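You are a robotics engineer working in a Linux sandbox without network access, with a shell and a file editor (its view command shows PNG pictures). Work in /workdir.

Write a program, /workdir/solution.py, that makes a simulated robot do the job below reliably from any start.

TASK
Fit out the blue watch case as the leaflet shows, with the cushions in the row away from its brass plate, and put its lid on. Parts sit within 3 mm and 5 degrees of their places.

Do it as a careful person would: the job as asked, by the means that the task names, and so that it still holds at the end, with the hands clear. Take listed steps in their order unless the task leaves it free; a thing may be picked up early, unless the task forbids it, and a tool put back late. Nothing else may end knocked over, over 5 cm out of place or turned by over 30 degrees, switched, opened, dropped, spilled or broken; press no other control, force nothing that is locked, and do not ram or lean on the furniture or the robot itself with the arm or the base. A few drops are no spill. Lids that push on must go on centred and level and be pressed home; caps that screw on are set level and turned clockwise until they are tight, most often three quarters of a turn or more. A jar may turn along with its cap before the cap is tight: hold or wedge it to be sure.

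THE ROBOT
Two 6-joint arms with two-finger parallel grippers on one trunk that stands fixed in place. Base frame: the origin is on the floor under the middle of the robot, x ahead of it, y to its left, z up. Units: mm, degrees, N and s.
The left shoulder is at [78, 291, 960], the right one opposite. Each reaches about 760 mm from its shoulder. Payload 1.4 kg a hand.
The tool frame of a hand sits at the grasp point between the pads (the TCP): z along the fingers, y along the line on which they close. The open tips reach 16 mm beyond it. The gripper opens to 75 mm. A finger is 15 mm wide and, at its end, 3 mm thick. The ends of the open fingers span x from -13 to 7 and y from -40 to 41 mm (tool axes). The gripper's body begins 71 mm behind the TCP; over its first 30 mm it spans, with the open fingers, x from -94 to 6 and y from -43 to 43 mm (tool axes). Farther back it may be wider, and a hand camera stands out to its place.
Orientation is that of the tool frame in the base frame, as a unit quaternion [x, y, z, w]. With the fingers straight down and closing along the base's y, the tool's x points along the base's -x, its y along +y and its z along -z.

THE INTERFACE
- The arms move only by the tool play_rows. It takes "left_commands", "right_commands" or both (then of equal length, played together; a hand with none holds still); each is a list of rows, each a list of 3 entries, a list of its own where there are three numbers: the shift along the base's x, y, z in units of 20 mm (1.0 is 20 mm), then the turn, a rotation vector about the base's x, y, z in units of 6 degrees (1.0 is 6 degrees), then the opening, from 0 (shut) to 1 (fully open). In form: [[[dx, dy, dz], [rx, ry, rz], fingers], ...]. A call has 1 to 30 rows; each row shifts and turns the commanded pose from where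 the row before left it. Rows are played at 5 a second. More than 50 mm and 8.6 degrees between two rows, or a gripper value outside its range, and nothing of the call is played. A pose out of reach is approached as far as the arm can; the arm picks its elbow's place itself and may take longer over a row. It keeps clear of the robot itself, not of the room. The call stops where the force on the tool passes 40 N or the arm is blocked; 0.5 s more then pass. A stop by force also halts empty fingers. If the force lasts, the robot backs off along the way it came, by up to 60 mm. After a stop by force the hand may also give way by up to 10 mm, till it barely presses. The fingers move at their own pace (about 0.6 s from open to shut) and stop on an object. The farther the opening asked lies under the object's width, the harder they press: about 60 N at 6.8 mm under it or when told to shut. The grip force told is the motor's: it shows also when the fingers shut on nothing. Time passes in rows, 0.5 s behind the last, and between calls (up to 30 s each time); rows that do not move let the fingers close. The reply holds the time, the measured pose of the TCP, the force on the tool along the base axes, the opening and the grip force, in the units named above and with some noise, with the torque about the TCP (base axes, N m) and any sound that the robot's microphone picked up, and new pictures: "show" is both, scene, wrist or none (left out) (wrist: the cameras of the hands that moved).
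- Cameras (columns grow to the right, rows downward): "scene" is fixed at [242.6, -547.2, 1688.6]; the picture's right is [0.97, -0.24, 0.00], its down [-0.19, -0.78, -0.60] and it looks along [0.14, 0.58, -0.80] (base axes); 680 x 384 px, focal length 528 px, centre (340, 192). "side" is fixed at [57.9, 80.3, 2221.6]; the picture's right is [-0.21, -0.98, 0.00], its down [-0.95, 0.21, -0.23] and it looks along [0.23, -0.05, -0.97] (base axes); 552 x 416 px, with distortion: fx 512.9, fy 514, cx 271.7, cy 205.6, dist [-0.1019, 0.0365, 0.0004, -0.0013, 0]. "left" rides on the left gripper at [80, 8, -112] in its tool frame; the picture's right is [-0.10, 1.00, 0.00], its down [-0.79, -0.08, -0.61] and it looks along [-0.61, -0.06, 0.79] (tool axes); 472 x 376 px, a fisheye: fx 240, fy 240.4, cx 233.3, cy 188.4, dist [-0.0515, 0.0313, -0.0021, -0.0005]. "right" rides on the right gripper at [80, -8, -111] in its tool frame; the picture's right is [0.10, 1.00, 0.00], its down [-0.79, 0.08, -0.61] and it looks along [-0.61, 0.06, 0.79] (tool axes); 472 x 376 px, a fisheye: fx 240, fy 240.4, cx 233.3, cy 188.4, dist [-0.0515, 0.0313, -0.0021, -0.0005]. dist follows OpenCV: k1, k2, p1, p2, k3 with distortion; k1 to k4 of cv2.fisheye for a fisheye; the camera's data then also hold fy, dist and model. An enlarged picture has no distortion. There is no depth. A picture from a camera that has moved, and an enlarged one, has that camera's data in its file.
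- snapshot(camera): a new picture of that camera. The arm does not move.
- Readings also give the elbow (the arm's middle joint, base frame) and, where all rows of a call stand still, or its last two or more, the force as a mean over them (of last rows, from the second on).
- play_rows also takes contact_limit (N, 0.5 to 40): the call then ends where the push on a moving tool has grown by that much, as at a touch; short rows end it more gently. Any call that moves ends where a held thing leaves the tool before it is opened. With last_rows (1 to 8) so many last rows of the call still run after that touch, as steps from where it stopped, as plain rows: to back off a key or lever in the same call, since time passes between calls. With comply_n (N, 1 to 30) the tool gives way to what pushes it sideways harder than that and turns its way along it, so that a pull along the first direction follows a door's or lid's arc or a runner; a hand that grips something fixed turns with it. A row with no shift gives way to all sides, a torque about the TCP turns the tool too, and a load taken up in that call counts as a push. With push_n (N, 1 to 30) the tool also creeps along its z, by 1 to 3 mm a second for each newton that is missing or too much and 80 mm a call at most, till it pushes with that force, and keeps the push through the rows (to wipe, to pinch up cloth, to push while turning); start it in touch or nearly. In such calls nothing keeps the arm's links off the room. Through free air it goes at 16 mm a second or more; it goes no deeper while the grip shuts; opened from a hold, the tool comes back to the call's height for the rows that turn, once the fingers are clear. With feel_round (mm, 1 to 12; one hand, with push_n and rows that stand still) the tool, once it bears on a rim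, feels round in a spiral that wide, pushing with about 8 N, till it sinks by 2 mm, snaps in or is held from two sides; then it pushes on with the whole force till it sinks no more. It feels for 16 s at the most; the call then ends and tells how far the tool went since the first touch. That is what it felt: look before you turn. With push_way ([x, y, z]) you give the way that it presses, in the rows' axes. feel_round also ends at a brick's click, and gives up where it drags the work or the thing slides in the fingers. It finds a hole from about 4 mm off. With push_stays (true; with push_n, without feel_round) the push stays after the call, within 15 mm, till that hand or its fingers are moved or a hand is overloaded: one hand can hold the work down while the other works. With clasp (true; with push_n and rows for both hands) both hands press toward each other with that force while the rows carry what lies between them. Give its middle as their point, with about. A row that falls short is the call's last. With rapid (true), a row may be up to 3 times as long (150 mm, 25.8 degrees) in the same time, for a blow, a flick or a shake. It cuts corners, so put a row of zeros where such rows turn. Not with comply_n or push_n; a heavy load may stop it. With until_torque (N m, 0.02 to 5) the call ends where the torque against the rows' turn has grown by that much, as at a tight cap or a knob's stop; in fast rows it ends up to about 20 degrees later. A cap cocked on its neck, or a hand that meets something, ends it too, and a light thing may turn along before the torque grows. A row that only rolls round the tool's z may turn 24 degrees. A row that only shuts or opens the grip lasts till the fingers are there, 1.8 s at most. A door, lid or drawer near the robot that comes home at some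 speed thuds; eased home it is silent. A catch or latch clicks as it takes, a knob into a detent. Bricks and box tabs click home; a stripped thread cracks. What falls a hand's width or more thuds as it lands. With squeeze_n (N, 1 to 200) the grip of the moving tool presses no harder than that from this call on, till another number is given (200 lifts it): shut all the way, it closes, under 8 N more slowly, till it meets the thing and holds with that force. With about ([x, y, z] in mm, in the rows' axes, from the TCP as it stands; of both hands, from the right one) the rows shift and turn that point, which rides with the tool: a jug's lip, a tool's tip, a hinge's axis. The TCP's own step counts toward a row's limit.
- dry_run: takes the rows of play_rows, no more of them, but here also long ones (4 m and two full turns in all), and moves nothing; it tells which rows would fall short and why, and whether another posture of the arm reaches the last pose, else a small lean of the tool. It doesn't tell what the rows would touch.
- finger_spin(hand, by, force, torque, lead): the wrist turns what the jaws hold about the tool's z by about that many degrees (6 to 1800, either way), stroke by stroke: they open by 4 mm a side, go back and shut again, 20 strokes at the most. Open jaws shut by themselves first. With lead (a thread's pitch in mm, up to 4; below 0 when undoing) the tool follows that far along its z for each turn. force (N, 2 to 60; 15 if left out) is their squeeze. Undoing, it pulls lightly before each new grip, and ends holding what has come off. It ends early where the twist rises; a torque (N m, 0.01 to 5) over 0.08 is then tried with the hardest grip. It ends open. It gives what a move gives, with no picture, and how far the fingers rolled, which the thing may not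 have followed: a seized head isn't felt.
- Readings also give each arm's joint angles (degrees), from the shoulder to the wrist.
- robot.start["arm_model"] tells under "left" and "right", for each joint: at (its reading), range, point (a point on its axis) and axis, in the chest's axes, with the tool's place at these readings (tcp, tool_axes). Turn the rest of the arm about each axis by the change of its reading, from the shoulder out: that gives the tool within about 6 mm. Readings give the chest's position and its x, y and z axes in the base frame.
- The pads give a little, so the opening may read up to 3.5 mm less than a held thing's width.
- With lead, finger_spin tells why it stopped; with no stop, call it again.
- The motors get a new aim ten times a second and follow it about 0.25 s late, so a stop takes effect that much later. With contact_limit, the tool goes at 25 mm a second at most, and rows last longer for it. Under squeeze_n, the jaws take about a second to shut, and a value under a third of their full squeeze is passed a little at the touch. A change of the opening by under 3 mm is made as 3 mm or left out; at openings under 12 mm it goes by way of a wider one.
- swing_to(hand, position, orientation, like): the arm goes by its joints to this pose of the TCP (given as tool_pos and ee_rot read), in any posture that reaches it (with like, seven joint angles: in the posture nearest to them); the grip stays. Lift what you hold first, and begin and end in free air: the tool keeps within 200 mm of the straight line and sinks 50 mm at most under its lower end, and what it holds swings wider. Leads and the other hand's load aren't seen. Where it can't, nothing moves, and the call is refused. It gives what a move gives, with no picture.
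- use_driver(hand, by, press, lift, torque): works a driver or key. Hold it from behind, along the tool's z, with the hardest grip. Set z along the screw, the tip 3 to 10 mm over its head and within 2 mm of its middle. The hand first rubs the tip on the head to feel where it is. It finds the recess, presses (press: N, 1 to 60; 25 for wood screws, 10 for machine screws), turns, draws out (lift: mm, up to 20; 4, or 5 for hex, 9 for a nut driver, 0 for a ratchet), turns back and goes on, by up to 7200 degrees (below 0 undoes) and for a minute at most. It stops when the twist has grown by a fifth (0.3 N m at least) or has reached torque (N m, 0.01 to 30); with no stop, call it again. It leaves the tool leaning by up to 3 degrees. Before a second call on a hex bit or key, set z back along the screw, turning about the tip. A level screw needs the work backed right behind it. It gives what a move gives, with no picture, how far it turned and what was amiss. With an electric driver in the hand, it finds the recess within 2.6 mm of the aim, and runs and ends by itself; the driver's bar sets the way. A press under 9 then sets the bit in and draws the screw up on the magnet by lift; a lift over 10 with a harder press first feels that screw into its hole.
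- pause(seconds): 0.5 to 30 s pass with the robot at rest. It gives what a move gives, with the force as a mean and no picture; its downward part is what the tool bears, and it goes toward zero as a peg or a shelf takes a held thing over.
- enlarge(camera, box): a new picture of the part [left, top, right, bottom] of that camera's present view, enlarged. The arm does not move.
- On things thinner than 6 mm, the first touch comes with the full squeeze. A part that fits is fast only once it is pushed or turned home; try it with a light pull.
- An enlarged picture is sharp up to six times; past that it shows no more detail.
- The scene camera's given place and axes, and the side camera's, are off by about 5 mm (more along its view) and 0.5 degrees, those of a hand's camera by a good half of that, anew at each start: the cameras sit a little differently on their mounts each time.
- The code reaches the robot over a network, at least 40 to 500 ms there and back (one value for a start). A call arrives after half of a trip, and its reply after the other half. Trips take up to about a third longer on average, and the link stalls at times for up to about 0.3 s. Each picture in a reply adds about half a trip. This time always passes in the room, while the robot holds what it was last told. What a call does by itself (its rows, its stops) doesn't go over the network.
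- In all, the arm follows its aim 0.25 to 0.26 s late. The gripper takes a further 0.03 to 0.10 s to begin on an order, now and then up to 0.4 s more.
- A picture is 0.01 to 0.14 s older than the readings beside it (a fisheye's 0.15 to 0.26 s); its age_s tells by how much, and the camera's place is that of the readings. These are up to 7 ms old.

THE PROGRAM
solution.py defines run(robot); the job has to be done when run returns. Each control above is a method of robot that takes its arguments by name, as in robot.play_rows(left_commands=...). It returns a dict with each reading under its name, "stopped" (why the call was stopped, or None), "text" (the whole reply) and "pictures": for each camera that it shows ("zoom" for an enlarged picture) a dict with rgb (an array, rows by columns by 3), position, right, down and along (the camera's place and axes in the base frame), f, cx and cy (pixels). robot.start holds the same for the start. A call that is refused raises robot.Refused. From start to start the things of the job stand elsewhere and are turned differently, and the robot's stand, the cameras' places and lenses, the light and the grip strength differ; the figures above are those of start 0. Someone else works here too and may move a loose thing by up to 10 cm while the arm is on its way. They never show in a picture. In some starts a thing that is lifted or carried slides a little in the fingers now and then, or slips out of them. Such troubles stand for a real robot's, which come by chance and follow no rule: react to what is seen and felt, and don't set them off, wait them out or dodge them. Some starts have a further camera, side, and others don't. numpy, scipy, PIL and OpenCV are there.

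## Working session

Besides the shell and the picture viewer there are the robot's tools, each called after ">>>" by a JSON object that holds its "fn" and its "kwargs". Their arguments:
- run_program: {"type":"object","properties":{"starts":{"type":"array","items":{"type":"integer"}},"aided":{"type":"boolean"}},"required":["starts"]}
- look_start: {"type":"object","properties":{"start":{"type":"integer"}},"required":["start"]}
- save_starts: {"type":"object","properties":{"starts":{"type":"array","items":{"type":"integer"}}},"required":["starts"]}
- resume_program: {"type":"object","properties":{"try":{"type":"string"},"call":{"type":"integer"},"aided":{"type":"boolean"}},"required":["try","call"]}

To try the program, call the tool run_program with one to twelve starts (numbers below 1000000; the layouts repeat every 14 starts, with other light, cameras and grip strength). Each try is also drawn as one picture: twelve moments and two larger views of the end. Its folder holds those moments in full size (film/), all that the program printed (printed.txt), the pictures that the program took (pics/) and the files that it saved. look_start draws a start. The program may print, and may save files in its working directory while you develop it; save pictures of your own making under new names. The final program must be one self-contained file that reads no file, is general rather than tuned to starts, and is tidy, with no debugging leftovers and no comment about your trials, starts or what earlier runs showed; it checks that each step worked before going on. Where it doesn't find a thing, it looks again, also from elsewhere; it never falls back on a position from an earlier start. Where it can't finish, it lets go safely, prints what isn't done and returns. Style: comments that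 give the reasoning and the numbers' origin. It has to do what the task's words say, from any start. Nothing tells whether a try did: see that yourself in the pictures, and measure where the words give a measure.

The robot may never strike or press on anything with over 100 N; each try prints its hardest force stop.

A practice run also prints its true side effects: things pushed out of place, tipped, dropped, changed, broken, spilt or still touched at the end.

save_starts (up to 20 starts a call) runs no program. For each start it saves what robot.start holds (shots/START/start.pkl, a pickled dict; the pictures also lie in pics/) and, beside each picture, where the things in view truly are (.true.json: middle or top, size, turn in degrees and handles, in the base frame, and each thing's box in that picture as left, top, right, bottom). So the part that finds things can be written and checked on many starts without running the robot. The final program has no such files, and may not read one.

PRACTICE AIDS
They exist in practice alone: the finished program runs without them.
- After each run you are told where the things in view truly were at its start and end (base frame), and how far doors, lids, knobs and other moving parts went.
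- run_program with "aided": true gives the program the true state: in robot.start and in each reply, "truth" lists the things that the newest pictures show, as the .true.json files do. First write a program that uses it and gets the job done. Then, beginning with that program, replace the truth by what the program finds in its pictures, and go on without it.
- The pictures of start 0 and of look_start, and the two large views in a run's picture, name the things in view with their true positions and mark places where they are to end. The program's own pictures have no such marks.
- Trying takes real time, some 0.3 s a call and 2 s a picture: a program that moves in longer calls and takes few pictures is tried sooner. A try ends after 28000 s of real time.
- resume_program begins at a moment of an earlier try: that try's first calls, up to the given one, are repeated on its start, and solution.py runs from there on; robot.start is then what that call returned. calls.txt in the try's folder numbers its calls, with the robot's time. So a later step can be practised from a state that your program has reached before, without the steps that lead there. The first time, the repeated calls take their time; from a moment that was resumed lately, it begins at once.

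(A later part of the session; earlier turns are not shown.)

```bash
cd /workdir; cat src/job.py; cat build.py; cat devwrap.py 2>/dev/null | head -120
```

```text
from fit import *
# ------------------------------------------------------------------------------------------------
# The job
# ------------------------------------------------------------------------------------------------

PARK = {side: pose([270, sign * 450, 980], hand_axes(sign * 30, 0)) for side, sign in (('left', 1), ('right', -1))}
# Where the hands look from: x, y, z, heading, lean. The first four show the whole table.
VIEWS = [('left', 340, 260, 970, 0, 0), ('left', 470, 260, 990, 0, 12),
         ('right', 340, -160, 970, 0, 0), ('right', 470, -160, 990, 0, 12),
         ('right', 400, -20, 950, 30, 5), ('right', 400, -300, 970, -15, 5),
         ('left', 400, 420, 970, 20, 5), ('left', 400, 110, 950, -25, 5),
         ('left', 560, 330, 960, 0, 25), ('left', 290, 200, 940, -20, -10),
         ('right', 560, -230, 960, 0, 25), ('right', 290, -200, 940, 20, -10)]
SQUEEZE = {'cushion': 5, 'roll': 20, 'pad': 25, 'coffer': 25, 'case': 30}      # N; the others take the full grip
TOLERANCE = np.array([2.7] * 3 + [4.5] * 3)     # mm and degrees: the task's, less the pictures' error
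PATIENCE = 12               # moves and setbacks in a row that bring no new part into the case


class Job:
    def __init__(self, robot):
        hands = []
        for side in PIVOT:
            hands.append(Hand(side, reading(robot.start, side), camera_pose(robot.start['pictures'][side])))
            hands[-1].set_gap(robot.start[side + '_finger_gap'])
        self.case, self.holder = Node('case'), Node('holder')
        self.parts = [Node(kind) for kind, _ in SEATS]
        # Big things are looked for first, as they hide the small ones and tell most about the hand's error.
        self.world = World(hands, [self.case, self.holder] + sorted(self.parts, key=lambda part: part.kind != 'lid'))
        for divider, y in zip(self.parts, HOLDER_SLOTS):
            divider.parent, divider.local = self.holder, pose([0, y, HOLDER_FOOT])
            self.world.loosen(divider, [1, 0.3, 0.2, 1, 0.1, 0.2])
        self.arms = {hand.kind: Arm(robot, self.world, hand) for hand in hands}
        self.picture = self.colours = self.planner = self.move = self.unchecked = None
        self.plate = np.zeros(3)        # the sum of what the pictures say of the way that the brass plate faces
        self.seated = {}                # for each step that is done, the move that did it
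        self.redone, self.unsure = [], set()    # steps that were undone, and those whose part still sits badly
        self.troubled, self.idle = False, 0

    # -------------------------------------------------------------------------------------- seeing

    def missing(self):
        return [thing for thing in self.world.things if thing.local is None]

    def look(self, arm, pushed=False, gripped=None):
        """Take a picture and fit the world to it. What plainly isn't where it was is looked for anew."""
        world, hand = self.world, arm.hand
        self.picture = arm.picture()
        for thing in world.known():
            if thing.parent is None:
                world.loosen(thing, level(2, 0.7) if pushed and thing is self.case else level(0.3, 0.15))
        if arm.load:
            world.loosen(arm.load, [0.15, 0.05, 0.15, 0.05, 0.15, 0.05])
        dbg_held(arm)
        world.fit(self.picture, world.known() + hand.fingers)
        if arm.load:    # now and then it slides down in the fingers by some mm
            down = np.r_[-hand.T[2, :3] * [1, 0, 1], 0, 0, 0]
            self.refit(arm.load, np.vstack([6 * down, np.diag([0.4, 0.1, 0.4, 0.1, 0.7, 0.1])]), 0.5)
        dbg_held(arm, self.picture)
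        self.colours = Colours(self.picture)
        for thing in world.known():
            if thing.parent is None and thing is not gripped:
                self.confirm(thing)
        given_up = set()
        for thing in self.missing():
            if thing.kind not in given_up and not find(world, self.colours, thing):
                given_up.add(thing.kind)
        if self.case.sightings and not self.seated:
            self.plate += self.colours.plate_side(world, self.case)
            dbg('plate', self.plate * 10)
        dbg_look(self, arm)

    def refit(self, thing, spreads, least=FOUND):
        """See whether clearly more of a thing's edges fit the last picture some way off; if so it is there."""
        world, family = self.world, self.world.family(thing)
        before, (share, count) = world.save(), world.match(self.picture, family)
        world.loosen(thing, spreads)
        world.fit(self.picture, family)
        new_share, new_count = world.match(self.picture, family)
        better = new_share > least and new_share * new_count > (share + 0.12) * count + 2
        dbg_refit(thing, better, share, count, new_share, new_count, before[1][world.nodes.index(thing)]['local'])
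        if not better:
            world.restore(before)
        return better

    def confirm(self, thing):
        """Follow a thing that has been moved, and forget one that the last picture should show but doesn't."""
        family = self.world.family(thing)
        shown = self.colours.shown(family)
        share, count = self.world.match(self.picture, family)
        steep = unit(self.picture.camera[:3, 3] - thing.T[:3, 3])[2] > 0.3      # a flat view tells little
        if shown < 0.5 or count < 15:
            return
        if share > FOUND:
            thing.sightings += 1
        elif not self.refit(thing, level(6, 8 if thing.kind in SMALL else 2)):
            if shown > 0.7 and steep and (share < 0.45 or not thing.sightings):
                dbg('lost', thing.kind, thing.T[:3, 3])
                self.world.forget(thing)

    def expect(self, thing, planned):
        if thing not in self.world.known() or norm(twist_to(planned, thing.T)) > 20:
            raise Trouble(f'the {thing.kind} has been moved')

    def surveyed(self):
        """At first each thing has to be seen twice, and the plate's side has to be clear."""
        return not self.missing() and (self.planner or abs(self.plate @ self.case.T[:3, 1]) > 0.5
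                                       and all(thing.sightings or thing.parent for thing in self.world.things))

    def survey(self):
        """Look round till everything is found; for a thing that was lost, first near its last place."""
        views = VIEWS
        if self.planner and self.missing():
            last = self.missing()[0].last_seen[:2, 3]
            views = sorted(VIEWS, key=lambda view: norm(last - view[1:3] - [40, 0]))
        for side, x, y, z, heading, lean in views:
            if self.surveyed():
                break
            self.travel(self.arms[side], pose([x, y, z], hand_axes(heading, lean)), 75)
            self.look(self.arms[side])
        if self.missing() and not self.planner:
            raise Trouble('not found: ' + ', '.join(thing.kind for thing in self.missing()))
        if self.case.local is None:
            raise Trouble('not found: case')
        if not self.seated and self.plate @ self.case.T[:3, 1] > 0:
            self.world.set(self.case, self.case.T @ pose(yaw=180), None, level(3, 1))
        self.planner = self.planner or Planner(self.world, self.case)

    def overlook(self, leans):
        """Point a hand at the case from 150 mm off, with the first of these leans at which one can."""
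        middle = apply(self.case.T, 20 * UP)
        for lean, side in itertools.product(leans, sorted(PIVOT, key=lambda side: norm(middle - PIVOT[side]))):
            x, y, _ = middle - PIVOT[side]
            view = pose(middle, hand_axes(np.degrees(np.arctan2(y, x)), lean)) @ pose([15, 0, -150])
            if self.arms[side].hand.spare(view[None])[0] > 15:
                break
        self.travel(self.arms[side], view, 75)
        self.look(self.arms[side])

    def sits(self, move, strict=False):
        """Whether the last picture shows the part in its seat. One that is not is entered where it is."""
        thing = move.thing
        if thing not in self.world.known():
            raise Trouble('the case has been moved')
        share, count = self.world.match(self.picture, [thing])
        if count > 15 and share < FOUND:
            self.refit(thing, [3, 3, 8, 4, 4, 3] if thing.kind in SMALL else [1, 1, 6, 1.5, 1.5, 0.5])
        off = twist_to(move.goal, thing.local)
        dbg('  seated', thing.kind, off, share, count)
        return (abs(off) < TOLERANCE).all() and not (strict and thing.kind == 'cushion' and abs(off[0]) > 2)

    def check(self):
        """A part that seems to sit badly gets a second look. So does the lid, and before it the cushions,
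        which have room to be pushed aside. A divider that has reached the floor must be in its slots."""
        last = self.unchecked
        kind = last.thing.kind
        moves = [last] if kind == 'lid' or kind in SMALL and not self.sits(last, True) else []
        if len(self.seated) == len(SEATS) - 1:
            moves += [move for move in self.seated.values() if move.thing.kind == 'cushion' and move not in moves]
        for move in moves:
            self.world.loosen(move.thing, [1.5, 0.5, 0.5, 0.5, 0.5, 1])
        if moves:
            self.overlook((30, 40, 50) if kind == 'lid' else (10, 20, 30, 40))
        for move in moves:
            self.unsure.discard(move.seat)
            if self.sits(move, move is last):
                continue
            if self.redone.count(move.seat) < 2 and np.isfinite(self.planner.to_seat([move.thing], move.seat).cost):
                print(f'The {move.thing.kind} sits badly, and is taken out again.')
                self.redone.append(self.seated.pop(move.seat).seat)
            elif not self.sits(move):
                self.unsure.add(move.seat)
        self.unchecked = None

    # -------------------------------------------------------------------------------------- moving

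    def travel(self, arm, jaws, opening=None):
        """One arm works at a time; the other waits at its own side."""
        for other in self.arms.values():
            if other is not arm:
                self.park(other)
        if opening and not arm.load:
            arm.opening = opening
        arm.travel(jaws, self.planner and self.planner.leaflet)

    def park(self, arm):
        if norm(twist_to(arm.hand.read, PARK[arm.side])[:3]) > 40:
            arm.travel(PARK[arm.side], self.planner and self.planner.leaflet)

    def take(self, arm, move):
        thing, world, hand = move.thing, self.world, arm.hand
        planned = thing.T
        self.travel(arm, raised(planned @ move.local, HOVER), move.opening)
        self.look(arm)
        self.expect(thing, planned)
        arm.go(raised(thing.T @ move.local, 16), 2 * SLOW)
        arm.go(raised(thing.T @ move.local, 1.5))       # the hand sinks by about this much as the jaws bite
        dbg('grip error', twist_to(thing.T @ move.local, hand.jaws.T))
        arm.set_fingers(0, SQUEEZE.get(thing.kind, 200))
        if not move.width / 4 < hand.gap < move.width + 4:
            arm.set_fingers(move.opening)
            self.planner.doubt(move)
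            raise Trouble(f'the grip on the {thing.kind} missed')
        if thing.kind in SMALL:
            self.square(thing, hand)
        world.loosen(thing, level(1, 8 if move.rough else 2))
        self.look(arm, gripped=thing)
        if thing not in world.known():
            arm.set_fingers(move.opening)
            raise Trouble(f'the {thing.kind} has been moved')
        dbg('gap', hand.gap, move.width, 'in hand', twist_to(inv(move.local), inv(hand.jaws.T) @ thing.T))
        world.set(thing, thing.T, hand, [0.5, 0.15, 0.5, 0.2, 0.3, 0.15])
        if thing is not self.case:
            arm.rise(20)

    @staticmethod
    def square(thing, hand):
        """The jaws draw a small thing to their middle and turn it square. A cushion they also squash."""
        jaws = hand.jaws.T
        across = unit(jaws[:3, 1] * [1, 1, 0])
        turn = wrap(np.degrees(np.arctan2(across[1], across[0])) - yaw_of(thing.T), 90)
        shift = across * (across @ (apply(jaws, [0, 0, TIP]) - thing.T[:3, 3]))
        thing.local = inv(thing.parent.T if thing.parent else np.eye(4)) @ nudged(thing.T, np.r_[shift, 0, 0, turn])
        if thing.kind == 'cushion':
            squashed = abs(across @ thing.T[:3, :3]) > 0.7
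            thing.shape = cushion_shape(np.where(squashed, (hand.gap + 0.5) / (2 * thing.shape.high), 1))

    def let_go(self, arm, T, parent, spreads):
        """Open the hand, and enter its load at that pose."""
        thing = arm.load
        thing.shape = SHAPES[thing.kind]
        self.world.set(thing, T, parent, spreads)
        arm.set_fingers(float(release(self.move.width)))

    def put_down(self, arm, goal):
        """Set the load on the table; the case only slides there."""
        thing, move = arm.load, self.move

        def on_table(T):
            return pose([T[0, 3], T[1, 3], TABLE_Z], yaw=yaw_of(T))

        def resting():
            """The jaws go where they were planned to; the thing keeps any turn that it took in them."""
            return arm.jaws_for(on_table(goal @ move.local @ inv(arm.hand.jaws.T) @ thing.T))

        if thing is self.case:
            arm.go(resting())
        else:
            self.travel(arm, raised(resting(), 25))
            self.look(arm)
            arm.go(raised(resting(), 8))
            arm.go(raised(resting(), -1), CREEP)
        dbg('put down at', twist_to(goal, thing.T))
        self.let_go(arm, on_table(thing.T), None, level(2, 2))
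        arm.rise(HOVER, 2 * SLOW)
        self.look(arm)

    def put_back(self, arm):
        """Return the load to where it was taken from, so that it can be taken anew."""
        parent, local = self.move.origin
        if parent is None:
            return self.put_down(arm, local)
        if parent.local is None:
            raise Trouble(f'not found: {parent.kind}')
        planned, height = parent.T, local[2, 3]
        self.travel(arm, arm.jaws_for(raised(planned @ local, 35)))
        self.look(arm)
        self.expect(parent, planned)
        Fitting(parent, arm, local, None).pass_through((height + 35, 0, 0), (height - 3, 0, 0))
        self.let_go(arm, parent.T @ local, parent, [1.5, 0.5, 2, 1, 1, 0.5])
        arm.rise(HOVER, 2 * SLOW)

    def seat(self, arm, move):
        """Bring the load into its seat. False if it can't be done with this grip."""
        thing, planned = move.thing, self.case.T

        def look(pushed=False):
            self.look(arm, pushed)
            self.expect(self.case, planned)

        def drop():
            grip = inv(thing.T) @ arm.hand.jaws.T
            if np.isinf(reach_cost(arm.hand, (self.case.T @ entering(thing.kind, move.goal) @ grip)[None], 40, -6))[0]:
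                return np.inf
            return self.planner.drop(thing, move.goal, grip[None], np.array([move.width]))[0]

        if drop() > DROP + 1:
            return False
        above = raised(move.goal, RIM + 28 - move.goal[2, 3])
        if thing.kind == 'lid':     # it hides what is under it, so the case is first looked at from beside
            side = np.sign(apply(inv(planned), PIVOT[arm.side])[1])
            self.travel(arm, arm.jaws_for(planned @ pose([0, side * 110, 20]) @ above))
            look()
            arm.go(arm.jaws_for(self.case.T @ above), 2 * SLOW)
        else:
            self.travel(arm, arm.jaws_for(planned @ above))
            look()
        while move.attempts < len(AIMS) and drop() <= DROP + 1:
            move.attempts += 1
            if Fitting(self.case, arm, move.goal, look).enter(move.attempts - 1, drop):
                break
        else:
            return False
        spreads = [0.5, 0.3, 2, 0.5, 1, 0.1] if 'divider' in thing.kind else [1, 1, 1, 1, 1, 1]
        self.seated[move.seat] = self.unchecked = move
        self.let_go(arm, self.case.T @ move.goal, self.case, abs(np.kron(np.eye(2), move.goal[:3, :3]) @ spreads))
        arm.rise(2 * HOVER if thing.kind == 'lid' else HOVER, 2 * SLOW)
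        self.look(arm, pushed=True)
        return True

    def recover(self):
        """After a setback: see what the hands still hold, and lift them clear."""
        for arm in self.arms.values():
            arm.settle()
            thing = arm.load
            if thing is self.case:
                self.let_go(arm, pose([*thing.T[:2, 3], TABLE_Z], yaw=yaw_of(thing.T)), None, level(10, 5))
            elif thing and arm.hand.gap < self.move.width / 4:
                print(f'The {thing.kind} has slipped out of the hand.')
                thing.shape = SHAPES[thing.kind]
                self.world.forget(thing)
            if arm.hand.T[2, 3] < SAFE_Z + HOVER:
                arm.rise(HOVER)
        self.troubled = False

    # ------------------------------------------------------------------------------------ deciding

    def next_move(self):
        planner, done = self.planner, [move.thing for move in self.seated.values()]
        seats = [seat for seat in range(len(SEATS)) if seat not in self.seated]
        loose = [part for part in self.parts if part not in done and part in self.world.known()]
        things = [part for part in loose if part.kind == SEATS[seats[0]][0]]
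        if not things:
            raise Trouble(f'not found: {SEATS[seats[0]][0]}')
        pressed = self.idle and planner.case_room() < 1     # failed attempts drag the case along
        if not self.seated or pressed or planner.case_cost(self.case.T[None], seats[:1])[0] > 4:
            move = planner.shift_case(seats)
            if move.cost < -5:
                return move
        things = [part for part in things if part.parent is self.case] or things     # one that sits badly comes first
        move = planner.to_seat(things, seats[0])
        if np.isinf(move.cost):
            others = [part for part in loose if part.kind in SMALL and part is not things[0]]
            move = cheapest([move] + planner.make_room(things[0], others))
        if np.isinf(move.cost):
            raise Trouble(f'no hand can take the {things[0].kind} to its place')
        return move

    def carry(self):
        """Make the next move, or go on with the one under way."""
        if not any(arm.load for arm in self.arms.values()):
            self.move = self.next_move()
            dbg_move(self.move)
            self.take(self.arms[self.move.hand.kind], self.move)
        move, arm = self.move, self.arms[self.move.hand.kind]
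        if move.seat is None:
            self.put_down(arm, move.goal)
        elif not self.seat(arm, move):
            print(f'The {move.thing.kind} does not go in as it is held, and is put back.')
            self.planner.doubt(move)
            self.put_back(arm)

    def run(self):
        most = 0
        while (len(self.seated) < len(SEATS) or self.unchecked) and self.idle < PATIENCE:
            dbg_checkpoint(self)
            try:
                if self.troubled:
                    self.recover()
                self.survey()
                if not self.unchecked:
                    self.carry()
                if self.unchecked:
                    self.check()
            except Trouble as trouble:
                print(f'Setback: {trouble}.')
                self.troubled = True
            most, self.idle = (len(self.seated), 0) if len(self.seated) > most else (most, self.idle + 1)
        self.finish()

    def finish(self):
        """Lay down anything that is still held, take the hands away and report."""
        try:
            if self.troubled:
                self.recover()
            for arm in self.arms.values():
                if arm.load:
                    self.put_back(arm)
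            for arm in self.arms.values():
                self.park(arm)
        except Trouble as trouble:
            print(f'Setback: {trouble}.')
        undone = [kind for seat, (kind, _) in enumerate(SEATS) if seat not in self.seated or seat in self.unsure]
        print('Not in place: ' + ', '.join(undone) + '.' if undone else 'The case is fitted out and its lid is on.')


def run(robot):
    Job(robot).run()
"""build.py final | build.py dev [stop=N] [resume=path]"""
import sys, re
mods = ['geo', 'shapes', 'kin', 'vis', 'world', 'find', 'plan', 'arm', 'fit', 'job']
parts = [re.sub(r'^from \w+ import \*\n', '', open(f'/workdir/src/{m}.py').read(), flags=re.M).strip('\n') for m in mods]
text = '\n\n\n'.join(parts) + '\n'
opt = dict(a.split('=') for a in sys.argv[2:])
if sys.argv[1] == 'final':
    text = re.sub(r'^ *dbg\w*\(.*\n', '', text, flags=re.M)
else:
    text += f"\nSKIP = [{opt.get('skip', '')}]\nSTOP_AFTER = {opt.get('stop')}\nRESUME = {('/workdir/' + opt['resume']) if 'resume' in opt else None!r}\n" + open('/workdir/devwrap.py').read()
    if 'exp' in opt: text += open('/workdir/' + opt['exp']).read()
compile(text, 'solution.py', 'exec')
open('/workdir/solution.py', 'w').write(text)
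print(len(text.split('\n')), 'lines')


# ---- development only
import pickle, time, os, sys, traceback, glob
np.set_printoptions(precision=1, suppress=True, linewidth=200)
_LOG = open('dbg.txt', 'a', buffering=1)
class _Robot:
    def __init__(s, robot, n=0):
        s.r, s.n, s.start, s.Refused, s.t = robot, n, robot.start, robot.Refused, robot.start.get('t', 0); s.calls = []; s.last = robot.start
    def __getattr__(s, name):
        if name.startswith('__'): raise AttributeError(name)
        def call(**kw):
            s.n += 1
            if s.n > 1100: dbg('PRINT too many calls'); raise SystemExit
            r = getattr(s.r, name)(**kw)
            s.t = r.get('t', s.t)
            if name != 'snapshot': s.last = r
            s.calls.append((s.n, name, kw, {k: v for k, v in r.items() if k != 'pictures'}))
            if r.get('stopped'): dbg('STOPPED', r['stopped'])
            for line in r.get('text', '').split('\n'):
                if 'sound' in line.lower() or 'heard' in line.lower(): dbg('SOUND', line)
            return r
        return call
    def __reduce__(s): return (_get_robot, ())
def _get_robot(): return _R
def dbg(*a):
    print(f'{_R.n:4d} {_R.t:6.1f}', *[round(float(x), 2) if isinstance(x, (float, np.floating)) else tuple(round(float(y), 2) for y in x) if isinstance(x, tuple) else x for x in a], file=_LOG)
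def dbg_force(arm):
    return np.array(_R.last.get(arm.side + '_mean force', _R.last[arm.side + '_ft_force']))
_print = print
def print(*a, **k):
    if 'file' not in k: _print(f'{_R.n:4d} {_R.t:6.1f} PRINT', *a, file=_LOG)
    _print(*a, **k)
_held = [None]
def dbg_held(arm, picture=None):
    if not arm.load: return
    if picture is None: _held[0] = arm.load.local
    else: dbg('  held', twist_to(_held[0], arm.load.local), arm.world.match(picture, [arm.load]), 'gap', arm.hand.gap)
def dbg_step(f, stage, tag='step'):
    h = f.in_case(f.foot)[:, 2]; T = inv(f.case.T) @ f.thing.T
    e = (apply(T, f.foot) - apply(f.target(*stage), f.foot)); o = np.argsort(apply(f.goal, f.foot) @ f.low)
    dbg('    ' + tag, tuple(stage), 'h', round(h.min(), 1), round(h.max(), 1), 'R', round(f.arm.resistance(f.free), 1), np.round(f.arm.felt - f.free, 2).tolist(), 'low', e[o[-1], :2], 'high', e[o[0], :2])
def dbg_refit(thing, better, share, count, new_share, new_count, old):
    if better or thing.parent is None or not isinstance(thing.parent, Hand): dbg('refit', 'TAKEN' if better else 'no', thing.kind, thing.sightings, (share, count), (new_share, new_count), twist_to(old, thing.local))
def dbg_move(m):
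    dbg('=== MOVE', m.thing.kind, m.hand.kind, 'lean', round(np.degrees(np.arccos(-m.local[2, 2]))), 'seat', m.seat, 'cost', m.cost, 'from', m.thing.T[:3, 3], 'to', m.goal[:3, 3], 'wall', round(time.time() - _T0))
def dbg_look(job, arm):
    W, pic = job.world, job.picture
    im = cv2.resize(pic.rgb[..., ::-1].astype(np.uint8), None, fx=2, fy=2, interpolation=cv2.INTER_CUBIC)
    B = W.bodies(pic.hand); L = Lines(pic, B, B[:-1])
    if len(L.uv):
        L.scan(3); pl, w = L.nearest(np.zeros(len(L.uv)), 1.5)
        for uv, p, ww in zip(L.uv, pl, w):
            c = (0, 255, 0) if ww > 0.25 and abs(p) < 0.6 else (0, 255, 255) if ww > 0.25 and abs(p) < 1.2 else (0, 0, 255)
            cv2.circle(im, tuple(np.rint(((uv + .5) * 2 - .5) * 16).astype(int)), 14, c, -1, cv2.LINE_AA, 4)
    cv2.imwrite(f'o{_R.n:04d}.jpg', im, [1, 88])
def dbg_checkpoint(job, tag=''):
    keep = job.__dict__.pop('picture', None), job.__dict__.pop('colours', None)
    shapes = [(n, n.shape) for n in job.world.nodes + [f for h in job.world.hands for f in h.fingers + [h.palm]]]
    for n, _ in shapes: n.shape = None
    with open(f'ck{_R.n:04d}.pkl', 'wb') as f: _Pickler(f).dump(job)
    for n, s in shapes: n.shape = s
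    job.picture, job.colours = keep
    pickle.dump(_R.calls, open('calls.pkl', 'wb'))
    dbg('checkpoint', tag)
    if len(job.seated) or 0 in SKIP:
        for k in SKIP: 
            job.seated[k] = Move(0, None, Node('cushion'), 0, None, k); job.seated[k].thing = None
    if STOP_AFTER is not None and len(job.seated) >= STOP_AFTER: raise SystemExit
_sits = Job.sits
Job.sits = lambda s, m, *a: True if m.thing is None else _sits(s, m, *a)
class _Pickler(pickle.Pickler):
    def persistent_id(s, o):
        if isinstance(o, type) and globals().get(o.__name__) is o and o.__module__ == Job.__module__: return o.__name__
        if isinstance(o, _Robot): return '_R'
class _Unpickler(pickle.Unpickler):
    def persistent_load(s, name): return globals()[name]
def run(robot):
    global _R, _T0
    _R, _T0 = _Robot(robot), time.time()
    pickle.dump(dict(robot.start, pictures={k: v for k, v in robot.start['pictures'].items() if k in ('left', 'right')}), open('start.pkl', 'wb'))
    try:
        if RESUME:
            _R.n = int(RESUME[-8:-4]); job = _Unpickler(open(RESUME, 'rb')).load()
            for n in job.world.nodes + [f for h in job.world.hands for f in h.fingers + [h.palm]]: n.shape = SHAPES.get(n.kind)
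        else:
            job = Job(_R)
        job.run()
    except SystemExit:
        pass
    except BaseException:
        dbg(traceback.format_exc()); print(traceback.format_exc()[-600:])
    dbg('END wall', round(time.time() - _T0))
    pickle.dump(_R.calls, open('calls.pkl', 'wb'))
```

```bash
cd /workdir; cat src/geo.py src/shapes.py src/arm.py src/fit.py
```

```text
import itertools

import cv2
import numpy as np
from scipy.linalg import block_diag
from scipy.ndimage import gaussian_filter1d, maximum_filter
from scipy.spatial import ConvexHull
from scipy.spatial.transform import Rotation

# ------------------------------------------------------------------------------------------------
# Poses: 4 x 4 matrices, in mm and degrees. A twist is a shift followed by a rotation vector.
# ------------------------------------------------------------------------------------------------

UP = np.array([0.0, 0.0, 1.0])


def rot(vector):
    matrices = Rotation.from_rotvec(np.reshape(vector, (-1, 3)), degrees=True).as_matrix()
    return matrices.reshape(np.shape(vector) + (3,))


def rotvec(matrix):
    return Rotation.from_matrix(matrix[:3, :3]).as_rotvec(degrees=True)


def pose(place=(0, 0, 0), axes=None, yaw=0.0):
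    """One pose, or a stack of them for a stack of places."""
    T = np.tile(np.eye(4), np.shape(place)[:-1] + (1, 1))
    T[..., :3, :3] = rot(np.multiply.outer(yaw, UP)) if axes is None else axes
    T[..., :3, 3] = place
    return T


def inv(T):
    return np.linalg.inv(T)


def apply(T, points):
    """Points carried by one pose, or by each of a stack of poses."""
    if T.ndim > 2 and np.ndim(points) > 1:
        return points @ np.swapaxes(T[..., :3, :3], -1, -2) + T[..., None, :3, 3]
    return np.asarray(points, float) @ np.swapaxes(T[..., :3, :3], -1, -2) + T[..., :3, 3]


def nudged(T, twist):
    """T shifted and turned about its own origin, along the axes that T is given in."""
    return pose(T[..., :3, 3] + twist[..., :3], rot(twist[..., 3:]) @ T[..., :3, :3])


def twist_to(A, B):
    """The twist for which nudged(A, twist) is B."""
    return np.r_[B[:3, 3] - A[:3, 3], rotvec(B[:3, :3] @ A[:3, :3].T)]


def raised(T, height):
    return pose([0, 0, height]) @ T


def yaw_of(T):
    return np.degrees(np.arctan2(T[1, 0], T[0, 0]))


def wrap(angle, period=360.0):
    return (angle + period / 2) % period - period / 2


def dot(a, b):
    return (a * b).sum(-1)


def norm(v):
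    return np.linalg.norm(v, axis=-1)


def unit(v):
    return v / (norm(v)[..., None] + 1e-12)
from geo import *
# ------------------------------------------------------------------------------------------------
# Shapes: a few convex solids each, with the origin under the thing's middle. All sizes were
# measured in enlarged pictures of the hand cameras.
# ------------------------------------------------------------------------------------------------

TABLE_Z = 740.0
MAT = 0.8                       # things stand this deep in the cutting mat
FLOOR, SHELL, RIM = 6.0, 29.0, 36.0     # heights in the case: floor, blue shell, tan liner
PITCH = 60.0                    # of the slots in the liner
HOLDER_SLOTS = (48.0, 16.0, -16.0, -48.0)   # the long divider stands in the first
HOLDER_FOOT = 8.0

# Colours of faces that look up, in the light in which the mat has the first of them.
COLOURS = {'mat': (86, 90, 90), 'wood': (195, 148, 85), 'paper': (195, 188, 175), 'tan': (152, 128, 90),
           'blue': (50, 62, 79), 'brown': (120, 88, 58), 'steel': (150, 143, 131), 'red': (120, 48, 47),
           'grey': (80, 80, 78), 'green': (52, 91, 61), 'cream': (200, 186, 158), 'black': (70, 68, 66),
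           'brass': (165, 132, 60), 'strap': (140, 92, 58)}
PAINTS = list(COLOURS)


class Solid:
    """The convex hull of some points: its faces for rays and clearances, its edges for matching."""

    def __init__(self, points, paint, matched=True):
        self.points = np.asarray(points, float)
        self.paint = PAINTS.index(paint)
        hull = ConvexHull(self.points)
        self.planes = hull.equations[np.unique(hull.equations.round(4), axis=0, return_index=True)[1]]
        self.low, self.high = self.points.min(0), self.points.max(0)
        self.centre = (self.low + self.high) / 2
        self.radius = norm(self.points - self.centre).max()
        self.edges = []
        for a, (ends, neighbours) in enumerate(zip(hull.simplices, hull.neighbors)):
            for k, b in enumerate(neighbours):
                na, nb = hull.equations[a, :3], hull.equations[b, :3]
                if matched and a < b and na @ nb < 0.9999:
                    self.edges.append(np.r_[self.points[np.delete(ends, k)].ravel(), na, nb])


class Shape:
    def __init__(self, *solids):
        self.solids = solids
        self.points = np.vstack([s.points for s in solids])
        self.low, self.high = self.points.min(0), self.points.max(0)
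        self.edges = np.array([e for s in solids for e in s.edges]).reshape(-1, 4, 3)


def corners(xs, ys, zs):
    return list(itertools.product(xs, ys, zs))


def both(half):
    return -half, half


def prism(outline, ys):
    return [(x, y, z) for x, z in outline for y in ys]


def rounded(hx, hy, radius, zs):
    return [(sx * (hx - radius + radius * np.cos(a)), sy * (hy - radius + radius * np.sin(a)), z)
            for a in np.linspace(0, np.pi / 2, 4) for sx in both(1) for sy in both(1) for z in zs]


def stud(x, y, radius, zs):
    return Solid([(x + radius * np.cos(a), y + radius * np.sin(a), z)
                  for a in np.arange(12) * np.pi / 6 for z in zs], 'brass')


def pieces(half, cuts, width):
    """What is left of the stretch from -half to half between cuts of that width."""
    ends = [-half] + [cut + side * width / 2 for cut in sorted(cuts) for side in both(1)] + [half]
    return zip(ends[::2], ends[1::2])


def case_shape():
    """236 x 116 inside. The liner is 3.5 thick, with slots of 5 whose mouths flare by 1."""
    solids = [Solid(corners(both(121.5), both(61.5), (1, FLOOR)), 'tan'),
              Solid(corners(both(22), (-67.5, -66.5), (8, 24)), 'brass', matched=False)]
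    shell = np.array(rounded(126.5, 66.5, 3, (0, SHELL)))
    for axis, inner, half, slots in ((1, 58, 121.5, (-PITCH, 0, PITCH)), (0, 118, 61.5, (0,))):
        for side in both(1):
            outside = shell[shell[:, axis] * side > 0]
            inside = outside.copy()
            inside[:, axis] = side * (inner + 3.5)
            solids.append(Solid(np.vstack([outside, inside]), 'blue'))
            faces = (side * inner, side * (inner + 3.5))
            for (a, b), (c, d) in zip(pieces(half, slots, 5), pieces(half, slots, 7)):
                piece = np.array(corners((a, b), faces, (FLOOR, RIM - 1)) + corners((c, d), faces, (RIM,)))
                solids.append(Solid(piece[:, [1 - axis, axis, 2]], 'tan'))
    return Shape(*solids)


def divider_shape(half, notches, whole, notched):
    return Shape(Solid(corners(both(half), both(2), whole), 'brown'),
                 *[Solid(corners(xs, both(2), notched), 'brown') for xs in pieces(half, notches, 5)])


def cushion_shape(scale=1.0, radius=8.6):
    points = []
    for a in np.linspace(0, np.pi / 2, 5):
        inset, rise = radius * (1 - np.cos(a)), radius * (1 - np.sin(a))
        points += rounded(21.9 - inset, 27 - inset, radius - inset, (rise, 42.5 - rise))
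    return Shape(Solid(np.unique(np.round(points, 6), axis=0) * scale, 'cream'))


def roll_shape(radius=9.0):
    crown = [(radius * np.cos(a), 41.2 - radius + radius * np.sin(a)) for a in np.linspace(0, np.pi, 13)]
    return Shape(Solid(prism(crown + [(-radius, 0), (radius, 0)], both(27.5)), 'red'))


def lid_shape():
    """The strap is 16 wide and 4 thick, and arches 27 above the lid."""
    arch = [(61, 32.5), (44, 32.5), (29, 50.3), (0, 55.5)]
    links = [[(side * x, z - down) for x, z in ends for down in (0, 4)]
             for side in both(1) for ends in zip(arch, arch[1:])]
    return Shape(Solid(rounded(126.4, 66.5, 3, (0, 28.5)), 'blue'),
                 *[Solid(prism(link, both(8.1)), 'strap') for link in links])


def holder_shape():
    return Shape(Solid(corners(both(50), both(60), (0, 4.7)), 'steel'),
                 *[Solid(corners((x - 6, x + 6), ys, (4.7, 17.7)), 'steel')
                   for x in both(42) for ys in pieces(60, HOLDER_SLOTS, 6)])


# A finger at its tip, knee and root, in the tool's axes: z, from x, to x, inner y, outer y.
FINGER = ((16, -5, 6.2, 0, 2.8), (-12, -29, 7.1, 0.5, 7.2), (-58, -90, 9.9, 1.9, 23.2))


def finger_shape(side):
    tip, knee, root = [corners((x0, x1), (side * y0, side * y1), (z,)) for z, x0, x1, y0, y1 in FINGER]
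    return Shape(Solid(tip + knee, 'black'), Solid(knee + root, 'black'))


SHAPES = {
    'case': case_shape(), 'lid': lid_shape(), 'holder': holder_shape(),
    'long divider': divider_shape(120.7, (-PITCH, 0, PITCH), (0, 13.6), (13.6, 27.7)),
    'short divider': divider_shape(60.8, (0,), (14.2, 27.7), (0, 14.2)),
    'cushion': cushion_shape(), 'roll': roll_shape(),
    'pad': Shape(Solid(corners(both(27.4), both(27.4), (0, 39.7)), 'grey'),
                 *[stud(x, y, 3.3, (39, 39.9)) for x in both(11.8) for y in both(11.8)]),
    'coffer': Shape(Solid(corners(both(27.45), both(27.45), (0, 29.6)), 'green'), stud(0, 0, 6.4, (29.6, 42))),
    'finger -': finger_shape(-1), 'finger +': finger_shape(1),
    'palm': Shape(Solid(corners((-94, 11), both(62), (-101, -56)), 'black', matched=False),
                  Solid(corners((-80, -8), both(36), (-260, -101)), 'black', matched=False)),
}
from plan import *
# ------------------------------------------------------------------------------------------------
# Moving one arm. Goals are true poses of the jaws; the rows are differences of readings.
# ------------------------------------------------------------------------------------------------

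FAST, SLOW, CREEP = 35.0, 8.0, 2.5      # mm a row; a degree counts like 5 mm
SAFE_Z = TABLE_Z + 75                   # 20 mm above the highest thing, the lid's strap
TRAIL = np.array([0.13, 0.42, 0.22, 0.25, 0.2, 0.14])   # degrees by which friction holds each joint back


class Trouble(Exception):
    """A step didn't go as planned. The job then takes stock and plans anew."""


def reading(reply, side):
    return pose(reply[side + '_tool_pos'], Rotation.from_quat(reply[side + '_ee_rot']).as_matrix())


def spaced(poses, pace):
    """Poses for the rows along a path. They start and end gently, or the soft arm would swing."""
    twists = np.array([twist_to(a, b) for a, b in zip(poses, poses[1:])])
    efforts = np.maximum(norm(twists[:, :3]), 5 * norm(twists[:, 3:])) / pace + 1e-9
    ends = np.cumsum(efforts)
    rows = np.arange(1.0, np.ceil(ends[-1] + min(2, ends[-1])) + 1)
    speeds = np.minimum(np.minimum(rows, rows[::-1]), 3)
    marks = np.cumsum(speeds) / speeds.sum() * ends[-1]
    which = np.minimum(np.searchsorted(ends, marks), len(ends) - 1)
    return nudged(poses[which], twists[which] * (1 - (ends[which] - marks) / efforts[which])[:, None])


class Arm:
    def __init__(self, robot, world, hand):
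        self.robot, self.world, self.hand, self.side = robot, world, hand, hand.kind
        self.opening = 75.0
        self.aim = hand.read        # what the arm would read if nothing held it back
        self.trail = np.zeros(6)
        self.felt = np.zeros(3)     # the upward force on the tool, and the torques about x and y

    @property
    def load(self):
        return next((thing for thing in self.world.known() if thing.parent is self.hand), None)

    def jaws_for(self, T):
        """Where the jaws are when their load is at T."""
        return T @ inv(self.load.local) @ self.hand.jaws.local

    def take_in(self, reply):
        self.world.moved(self.hand, reading(reply, self.side))
        self.hand.set_gap(reply[self.side + '_finger_gap'])
        force = reply.get(self.side + '_mean force', reply[self.side + '_ft_force'])
        self.felt = np.r_[force[2], reply[self.side + '_torque'][:2]]

    def play(self, steps, **options):
        rows = [[(step[:3] / 20).tolist(), (step[3:] / 6).tolist(), self.opening / 75] for step in steps]
        for first in range(0, len(rows), 30):
            reply = self.robot.play_rows(**{self.side + '_commands': rows[first:first + 30]}, **options)
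            self.take_in(reply)
            if reply['stopped']:
                self.aim = self.hand.read
                raise Trouble(reply['stopped'])

    def follow(self, jaws, pace):
        """Go through these poses. The rows start from the reading, which mends the last move's error."""
        path = np.concatenate([[self.hand.read], self.hand.reading_for(np.array(jaws))])
        aims = np.concatenate([path[:1], spaced(path, pace)])
        steps = [twist_to(a, b) for a, b in zip(aims, aims[1:])] + [np.zeros(6)]
        # A joint that turns round stands still till its friction is taken up, so that much is added.
        steps[0] = steps[0] + self.turn_joints(5 * twist_to(*path[-2:]), path[-1])
        self.aim = path[-1]
        self.play(steps)

    def turn_joints(self, twist, read):
        """Keep track of how the joints trail. Gives the part of the twist that is lost in that."""
        joints, before = self.hand.effects(read)[:, 6:12], self.trail
        self.trail = np.clip(before + np.linalg.lstsq(joints, twist, rcond=None)[0], -TRAIL, TRAIL)
        return joints @ (self.trail - before)

    def inch(self, jaws):
        """A step of a few mm. Half of the last one's error is mended; the rest is mostly chance."""
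        start = nudged(self.aim, 0.55 * twist_to(self.aim, self.hand.read))
        step = twist_to(start, self.hand.reading_for(jaws))
        step[2] = min(step[2], 0)       # a step up would overshoot, and lift the part out again
        self.aim = nudged(start, step)
        self.turn_joints(step, self.aim)
        rows = int(np.ceil(max(norm(step[:3]), 2 * norm(step[3:]), 2) / 1.5))
        self.play([step / rows] * rows + [np.zeros(6)] * 3)     # still rows give a mean of the force

    def resistance(self, free):
        """How hard something bears from below (N). A push on a long part's end shows best as torque."""
        grown = self.felt - free
        return grown[0] + 8 * norm(grown[1:])

    def sway(self, twist):
        """Out by that twist, as far to the other side, and back."""
        self.play(np.outer([1] * 4 + [-1] * 8 + [1] * 4 + [0] * 3, twist / 4))

    def go(self, jaws, pace=SLOW):
        self.follow([jaws], pace)

    def rise(self, height, pace=SLOW):
        self.go(raised(self.hand.jaws.T, height), pace)

    def set_fingers(self, opening, squeeze=None):
        self.opening = min(opening, 75.0)
        self.play(np.zeros((2, 6)), **({'squeeze_n': squeeze} if squeeze else {}))

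    def settle(self):
        """Wait till the arm has stopped swinging; a picture is older than the readings beside it."""
        for _ in range(8):
            before = self.hand.read
            self.take_in(self.robot.pause(seconds=0.5))
            if norm(twist_to(before, self.hand.read)[:3]) < 0.35:
                break

    def picture(self):
        self.settle()
        data = self.robot.snapshot(camera=self.side)['pictures'][self.side]
        self.world.moved(self.hand, camera_pose(data) @ inv(self.hand.mount))
        return Picture(data, self.hand)

    def travel(self, goal, leaflet):
        """Up, across and down. The wrist's three joints each turn evenly, so none passes its end."""
        hand, pivot = self.hand, PIVOT[self.side]
        ends, share = np.array([hand.jaws.T, goal]), np.linspace(0, 1, 21)[:, None]
        wrists = apply(ends, WRIST)
        wrist = wrists[0] + share * (wrists[1] - wrists[0])
        out = unit((wrist - pivot) * [1, 1, 0])
        down = np.array([hand_axes(np.degrees(np.arctan2(y, x)), 0) for x, y, _ in out])
        angles = Rotation.from_matrix(np.swapaxes(down[[0, -1]], 1, 2) @ ends[:, :3, :3]).as_euler('YXZ')
        axes = down @ Rotation.from_euler('YXZ', angles[0] + share * (angles[1] - angles[0])).as_matrix()
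        path = pose(wrist - axes @ WRIST, axes)
        points = hand_points(self.opening)
        if self.load:
            points = np.vstack([points, apply(inv(hand.jaws.T) @ self.load.T, self.load.shape.points)])
        path[:, 2, 3] += np.maximum(SAFE_Z - apply(path, points)[..., 2].min(1), 0)
        for _ in range(20):     # draw the path in where it is out of reach or near the leaflet
            tight = (hand.spare(path) < 8) & (norm(apply(path, WRIST) - pivot) > 450)
            tight |= clearance(apply(path, points), [leaflet] if leaflet else []) < 10
            path[:, :3, 3] -= 6 * out * np.minimum(np.convolve(tight, [0.5, 1, 0.5], 'same'), 1)[:, None]
        self.follow([*path, goal], FAST)
        if norm(twist_to(hand.jaws.T, goal)[:3]) > 30:
            raise Trouble(f'the {self.side} arm fell short of its goal')
from arm import *
# ------------------------------------------------------------------------------------------------
# Fitting a held part into its seat
# ------------------------------------------------------------------------------------------------

TOUCH = 2.3         # N; five times the noise, and less than it takes to pivot the long divider in the jaws
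SWAY = 7.5          # mm; the soft wrist gives by about 5 before a part that rests on a rim begins to slide
AIMS = (0, 0, 1.3, -1.3, 0)     # mm beside a slot, for each attempt with one grip; its mouth catches within 1.5


class Fitting:
    """A part has half a millimetre of play, and the arm strays by as much. So the part comes down
    tilted and a little off to one side, till its low corner is between the walls. It slides over
    till that corner bears on them, and only then comes level. Each step is short and ends by feeling
    for resistance. A divider that has landed beside its slot is swayed across it; any part that
    still doesn't go on is lifted and aimed anew.

    A stage is the low corner's height, how far the part has slid toward it, and the share of the tilt.
    """

    def __init__(self, case, arm, goal, look):
        self.case, self.arm, self.thing, self.goal, self.look = case, arm, arm.load, goal, look
        kind = self.thing.kind
        self.slotted = 'divider' in kind
        # The low side; how much lower it is along x and y; the low corner's depth; the slide's start and end.
        if self.slotted:    # the end near the camera goes first
            low = goal[:2, 0].round() * np.sign(self.thing.T[:3, 0] @ arm.hand.T[:3, 0])
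            dips, self.depth, self.before, self.after = 18 * low, 23, 0, 2.5
        elif kind == 'lid':     # it goes round the liner, so the slide is reversed; this tilt spares the reach
            low = np.sign(apply(inv(case.T), PIVOT[arm.side]))[:2]
            dips, self.depth, self.before, self.after = (9, 7) * low, 30, 3.5, -4
        else:       # a cushion's round edges guide it in as it is; the outer rolls slide up to their walls
            dips, self.depth, self.before, self.after = np.array(DIPS.get(kind, (0, 0))), 27.5, -3, 2.5
            low = np.sign(dips + [goal[0, 3] - CELLS[0] if kind == 'roll' else 0, 0])
        self.low, self.across = np.r_[low, 0], np.cross(UP, np.r_[low, 0])
        self.foot = np.array(corners(*zip(self.thing.shape.low[:2], self.thing.shape.high[:2]), (0,)))
        size = np.ptp(apply(goal, self.foot), axis=0)[:2]
        self.tilt = np.degrees(np.cross(UP, np.r_[dips / size, 0]))
        self.corner, self.length = np.r_[low * size / 2, 0], size.max()
        self.offset = np.zeros(2)       # mm across a divider: of all of it, and of its high end alone
        self.free = arm.felt

    def target(self, height, slid, tilted, sway=(0, 0)):
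        aside, swung = self.offset + sway
        turn = UP * swung / self.length
        shift = self.low * slid + self.across * aside - np.cross(turn, self.corner)
        T = nudged(self.goal, np.r_[shift, self.tilt * tilted + np.degrees(turn)])
        return raised(T, height - apply(T, self.foot)[:, 2].min())

    def jaws(self, *stage):
        return self.arm.jaws_for(self.case.T @ self.target(*stage))

    def in_case(self, points):
        return apply(inv(self.case.T) @ self.thing.T, points)

    def heights(self):
        return self.in_case(self.foot)[:, 2]

    def pass_through(self, start, end, limit=TOUCH, sway=(SWAY, 0)):
        """Step from one stage to another. False as soon as something is in the way, and stays there."""
        way = norm(apply(self.target(*end), self.foot) - apply(self.target(*start), self.foot)).max()
        for stage in np.linspace(start, end, int(np.ceil(way / 3.2)) + 1)[1:]:
            self.arm.inch(self.jaws(*stage))
            dbg_step(self, stage)
            if self.arm.resistance(self.free) > limit and self.slotted and self.heights().max() > self.goal[2, 3] + 5:
                self.arm.sway(twist_to(self.jaws(*stage), self.jaws(*stage, sway)))
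                dbg_step(self, stage, 'sway')
            if self.arm.resistance(self.free) > limit:
                return False
        return True

    def dip(self):
        """Bring the low corner between the walls. False if it has landed on them."""
        # A divider overlaps the liner by only 2.8 mm, and a sinking arm drifts outward. So its end
        # is aimed farther over the liner, or it could come down inside it and beside the slot.
        outward = unit((self.thing.T[:3, 3] - PIVOT[self.arm.side]) * [1, 1, 0])
        over = self.before + self.slotted * (0.7 - self.case.T[:3, :3] @ self.low @ outward)
        hover, mouth, down = (RIM + 12, over, 1), (RIM - 3, over, 1), (self.depth, self.before, 1)
        self.arm.go(self.jaws(*hover))
        self.look()
        self.free = self.arm.felt
        passed = self.pass_through(hover, mouth) and self.pass_through(mouth, down)
        inside = self.heights().min() < (RIM + SHELL) / 2
        if inside and not passed and self.slotted:      # it stands on the shell, and is drawn off that
            self.pass_through(down, (self.depth, self.before - 3, 1), np.inf)
        dbg('  dip', passed, self.heights().min(), self.offset, over)
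        return passed or inside

    def level(self, drop):
        """Slide the low corner home and bring the others down beside it. Gives the last stage, if they are in."""
        home = (self.depth, self.after, 1)
        self.pass_through((self.depth, self.before, 1), home, np.inf)
        self.look(pushed=True)
        if self.slotted:    # the low end is in its slot, so any offset that it seems to have is the picture's
            self.offset[0] = (self.in_case(self.goal[:3, :3].T @ self.corner) - self.goal[:3, 3]) @ self.across
        self.arm.inch(self.jaws(*home))
        # A part is in once its high corner is well below what that could land on: for a divider
        # the shell, for the lid the liner, for the others a divider, whose top is at 33.7.
        if self.slotted:
            inside, last = SHELL - 4, (SHELL - 12, self.after, 0.35)
        elif self.thing.kind == 'lid':
            inside, last = (RIM + SHELL) / 2, (SHELL - 0.5, self.after, 0)
        else:
            inside, last = 31, (max(self.depth, FLOOR + min(drop(), DROP)), self.after, 0)
        passed = self.pass_through(home, last, TOUCH if self.slotted else 2.5 * TOUCH, (0, SWAY))
        passed &= self.arm.resistance(self.free) < TOUCH
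        dbg('  level', passed, self.heights().max(), self.offset, self.after)
        return last if passed or self.heights().max() < inside else None

    def sink(self, stage, drop):
        """Go down till the part stands, or till it is that far above its seat. False if it sticks."""
        bottom = self.goal[2, 3] + (drop or -5)
        self.pass_through(stage, (min(bottom, stage[0]), self.after / 3, 0), (3 if self.slotted else 2) * TOUCH)
        dbg('  sink', drop, self.arm.resistance(self.free), twist_to(self.goal, inv(self.case.T) @ self.thing.T))
        return self.heights().mean() < self.goal[2, 3] + drop + 5

    def enter(self, attempt, drop):
        """True once the part is in; if not, it is lifted clear again. drop() tells how high the fingers must stay."""
        self.offset = np.array([AIMS[attempt], -AIMS[attempt - 1]], float) * self.slotted
        stage = self.dip() and self.level(drop)
        if stage and self.sink(stage, min(drop(), DROP + 1)):
            return True
        self.arm.rise(RIM + 16 - self.heights().min())
        return False
```

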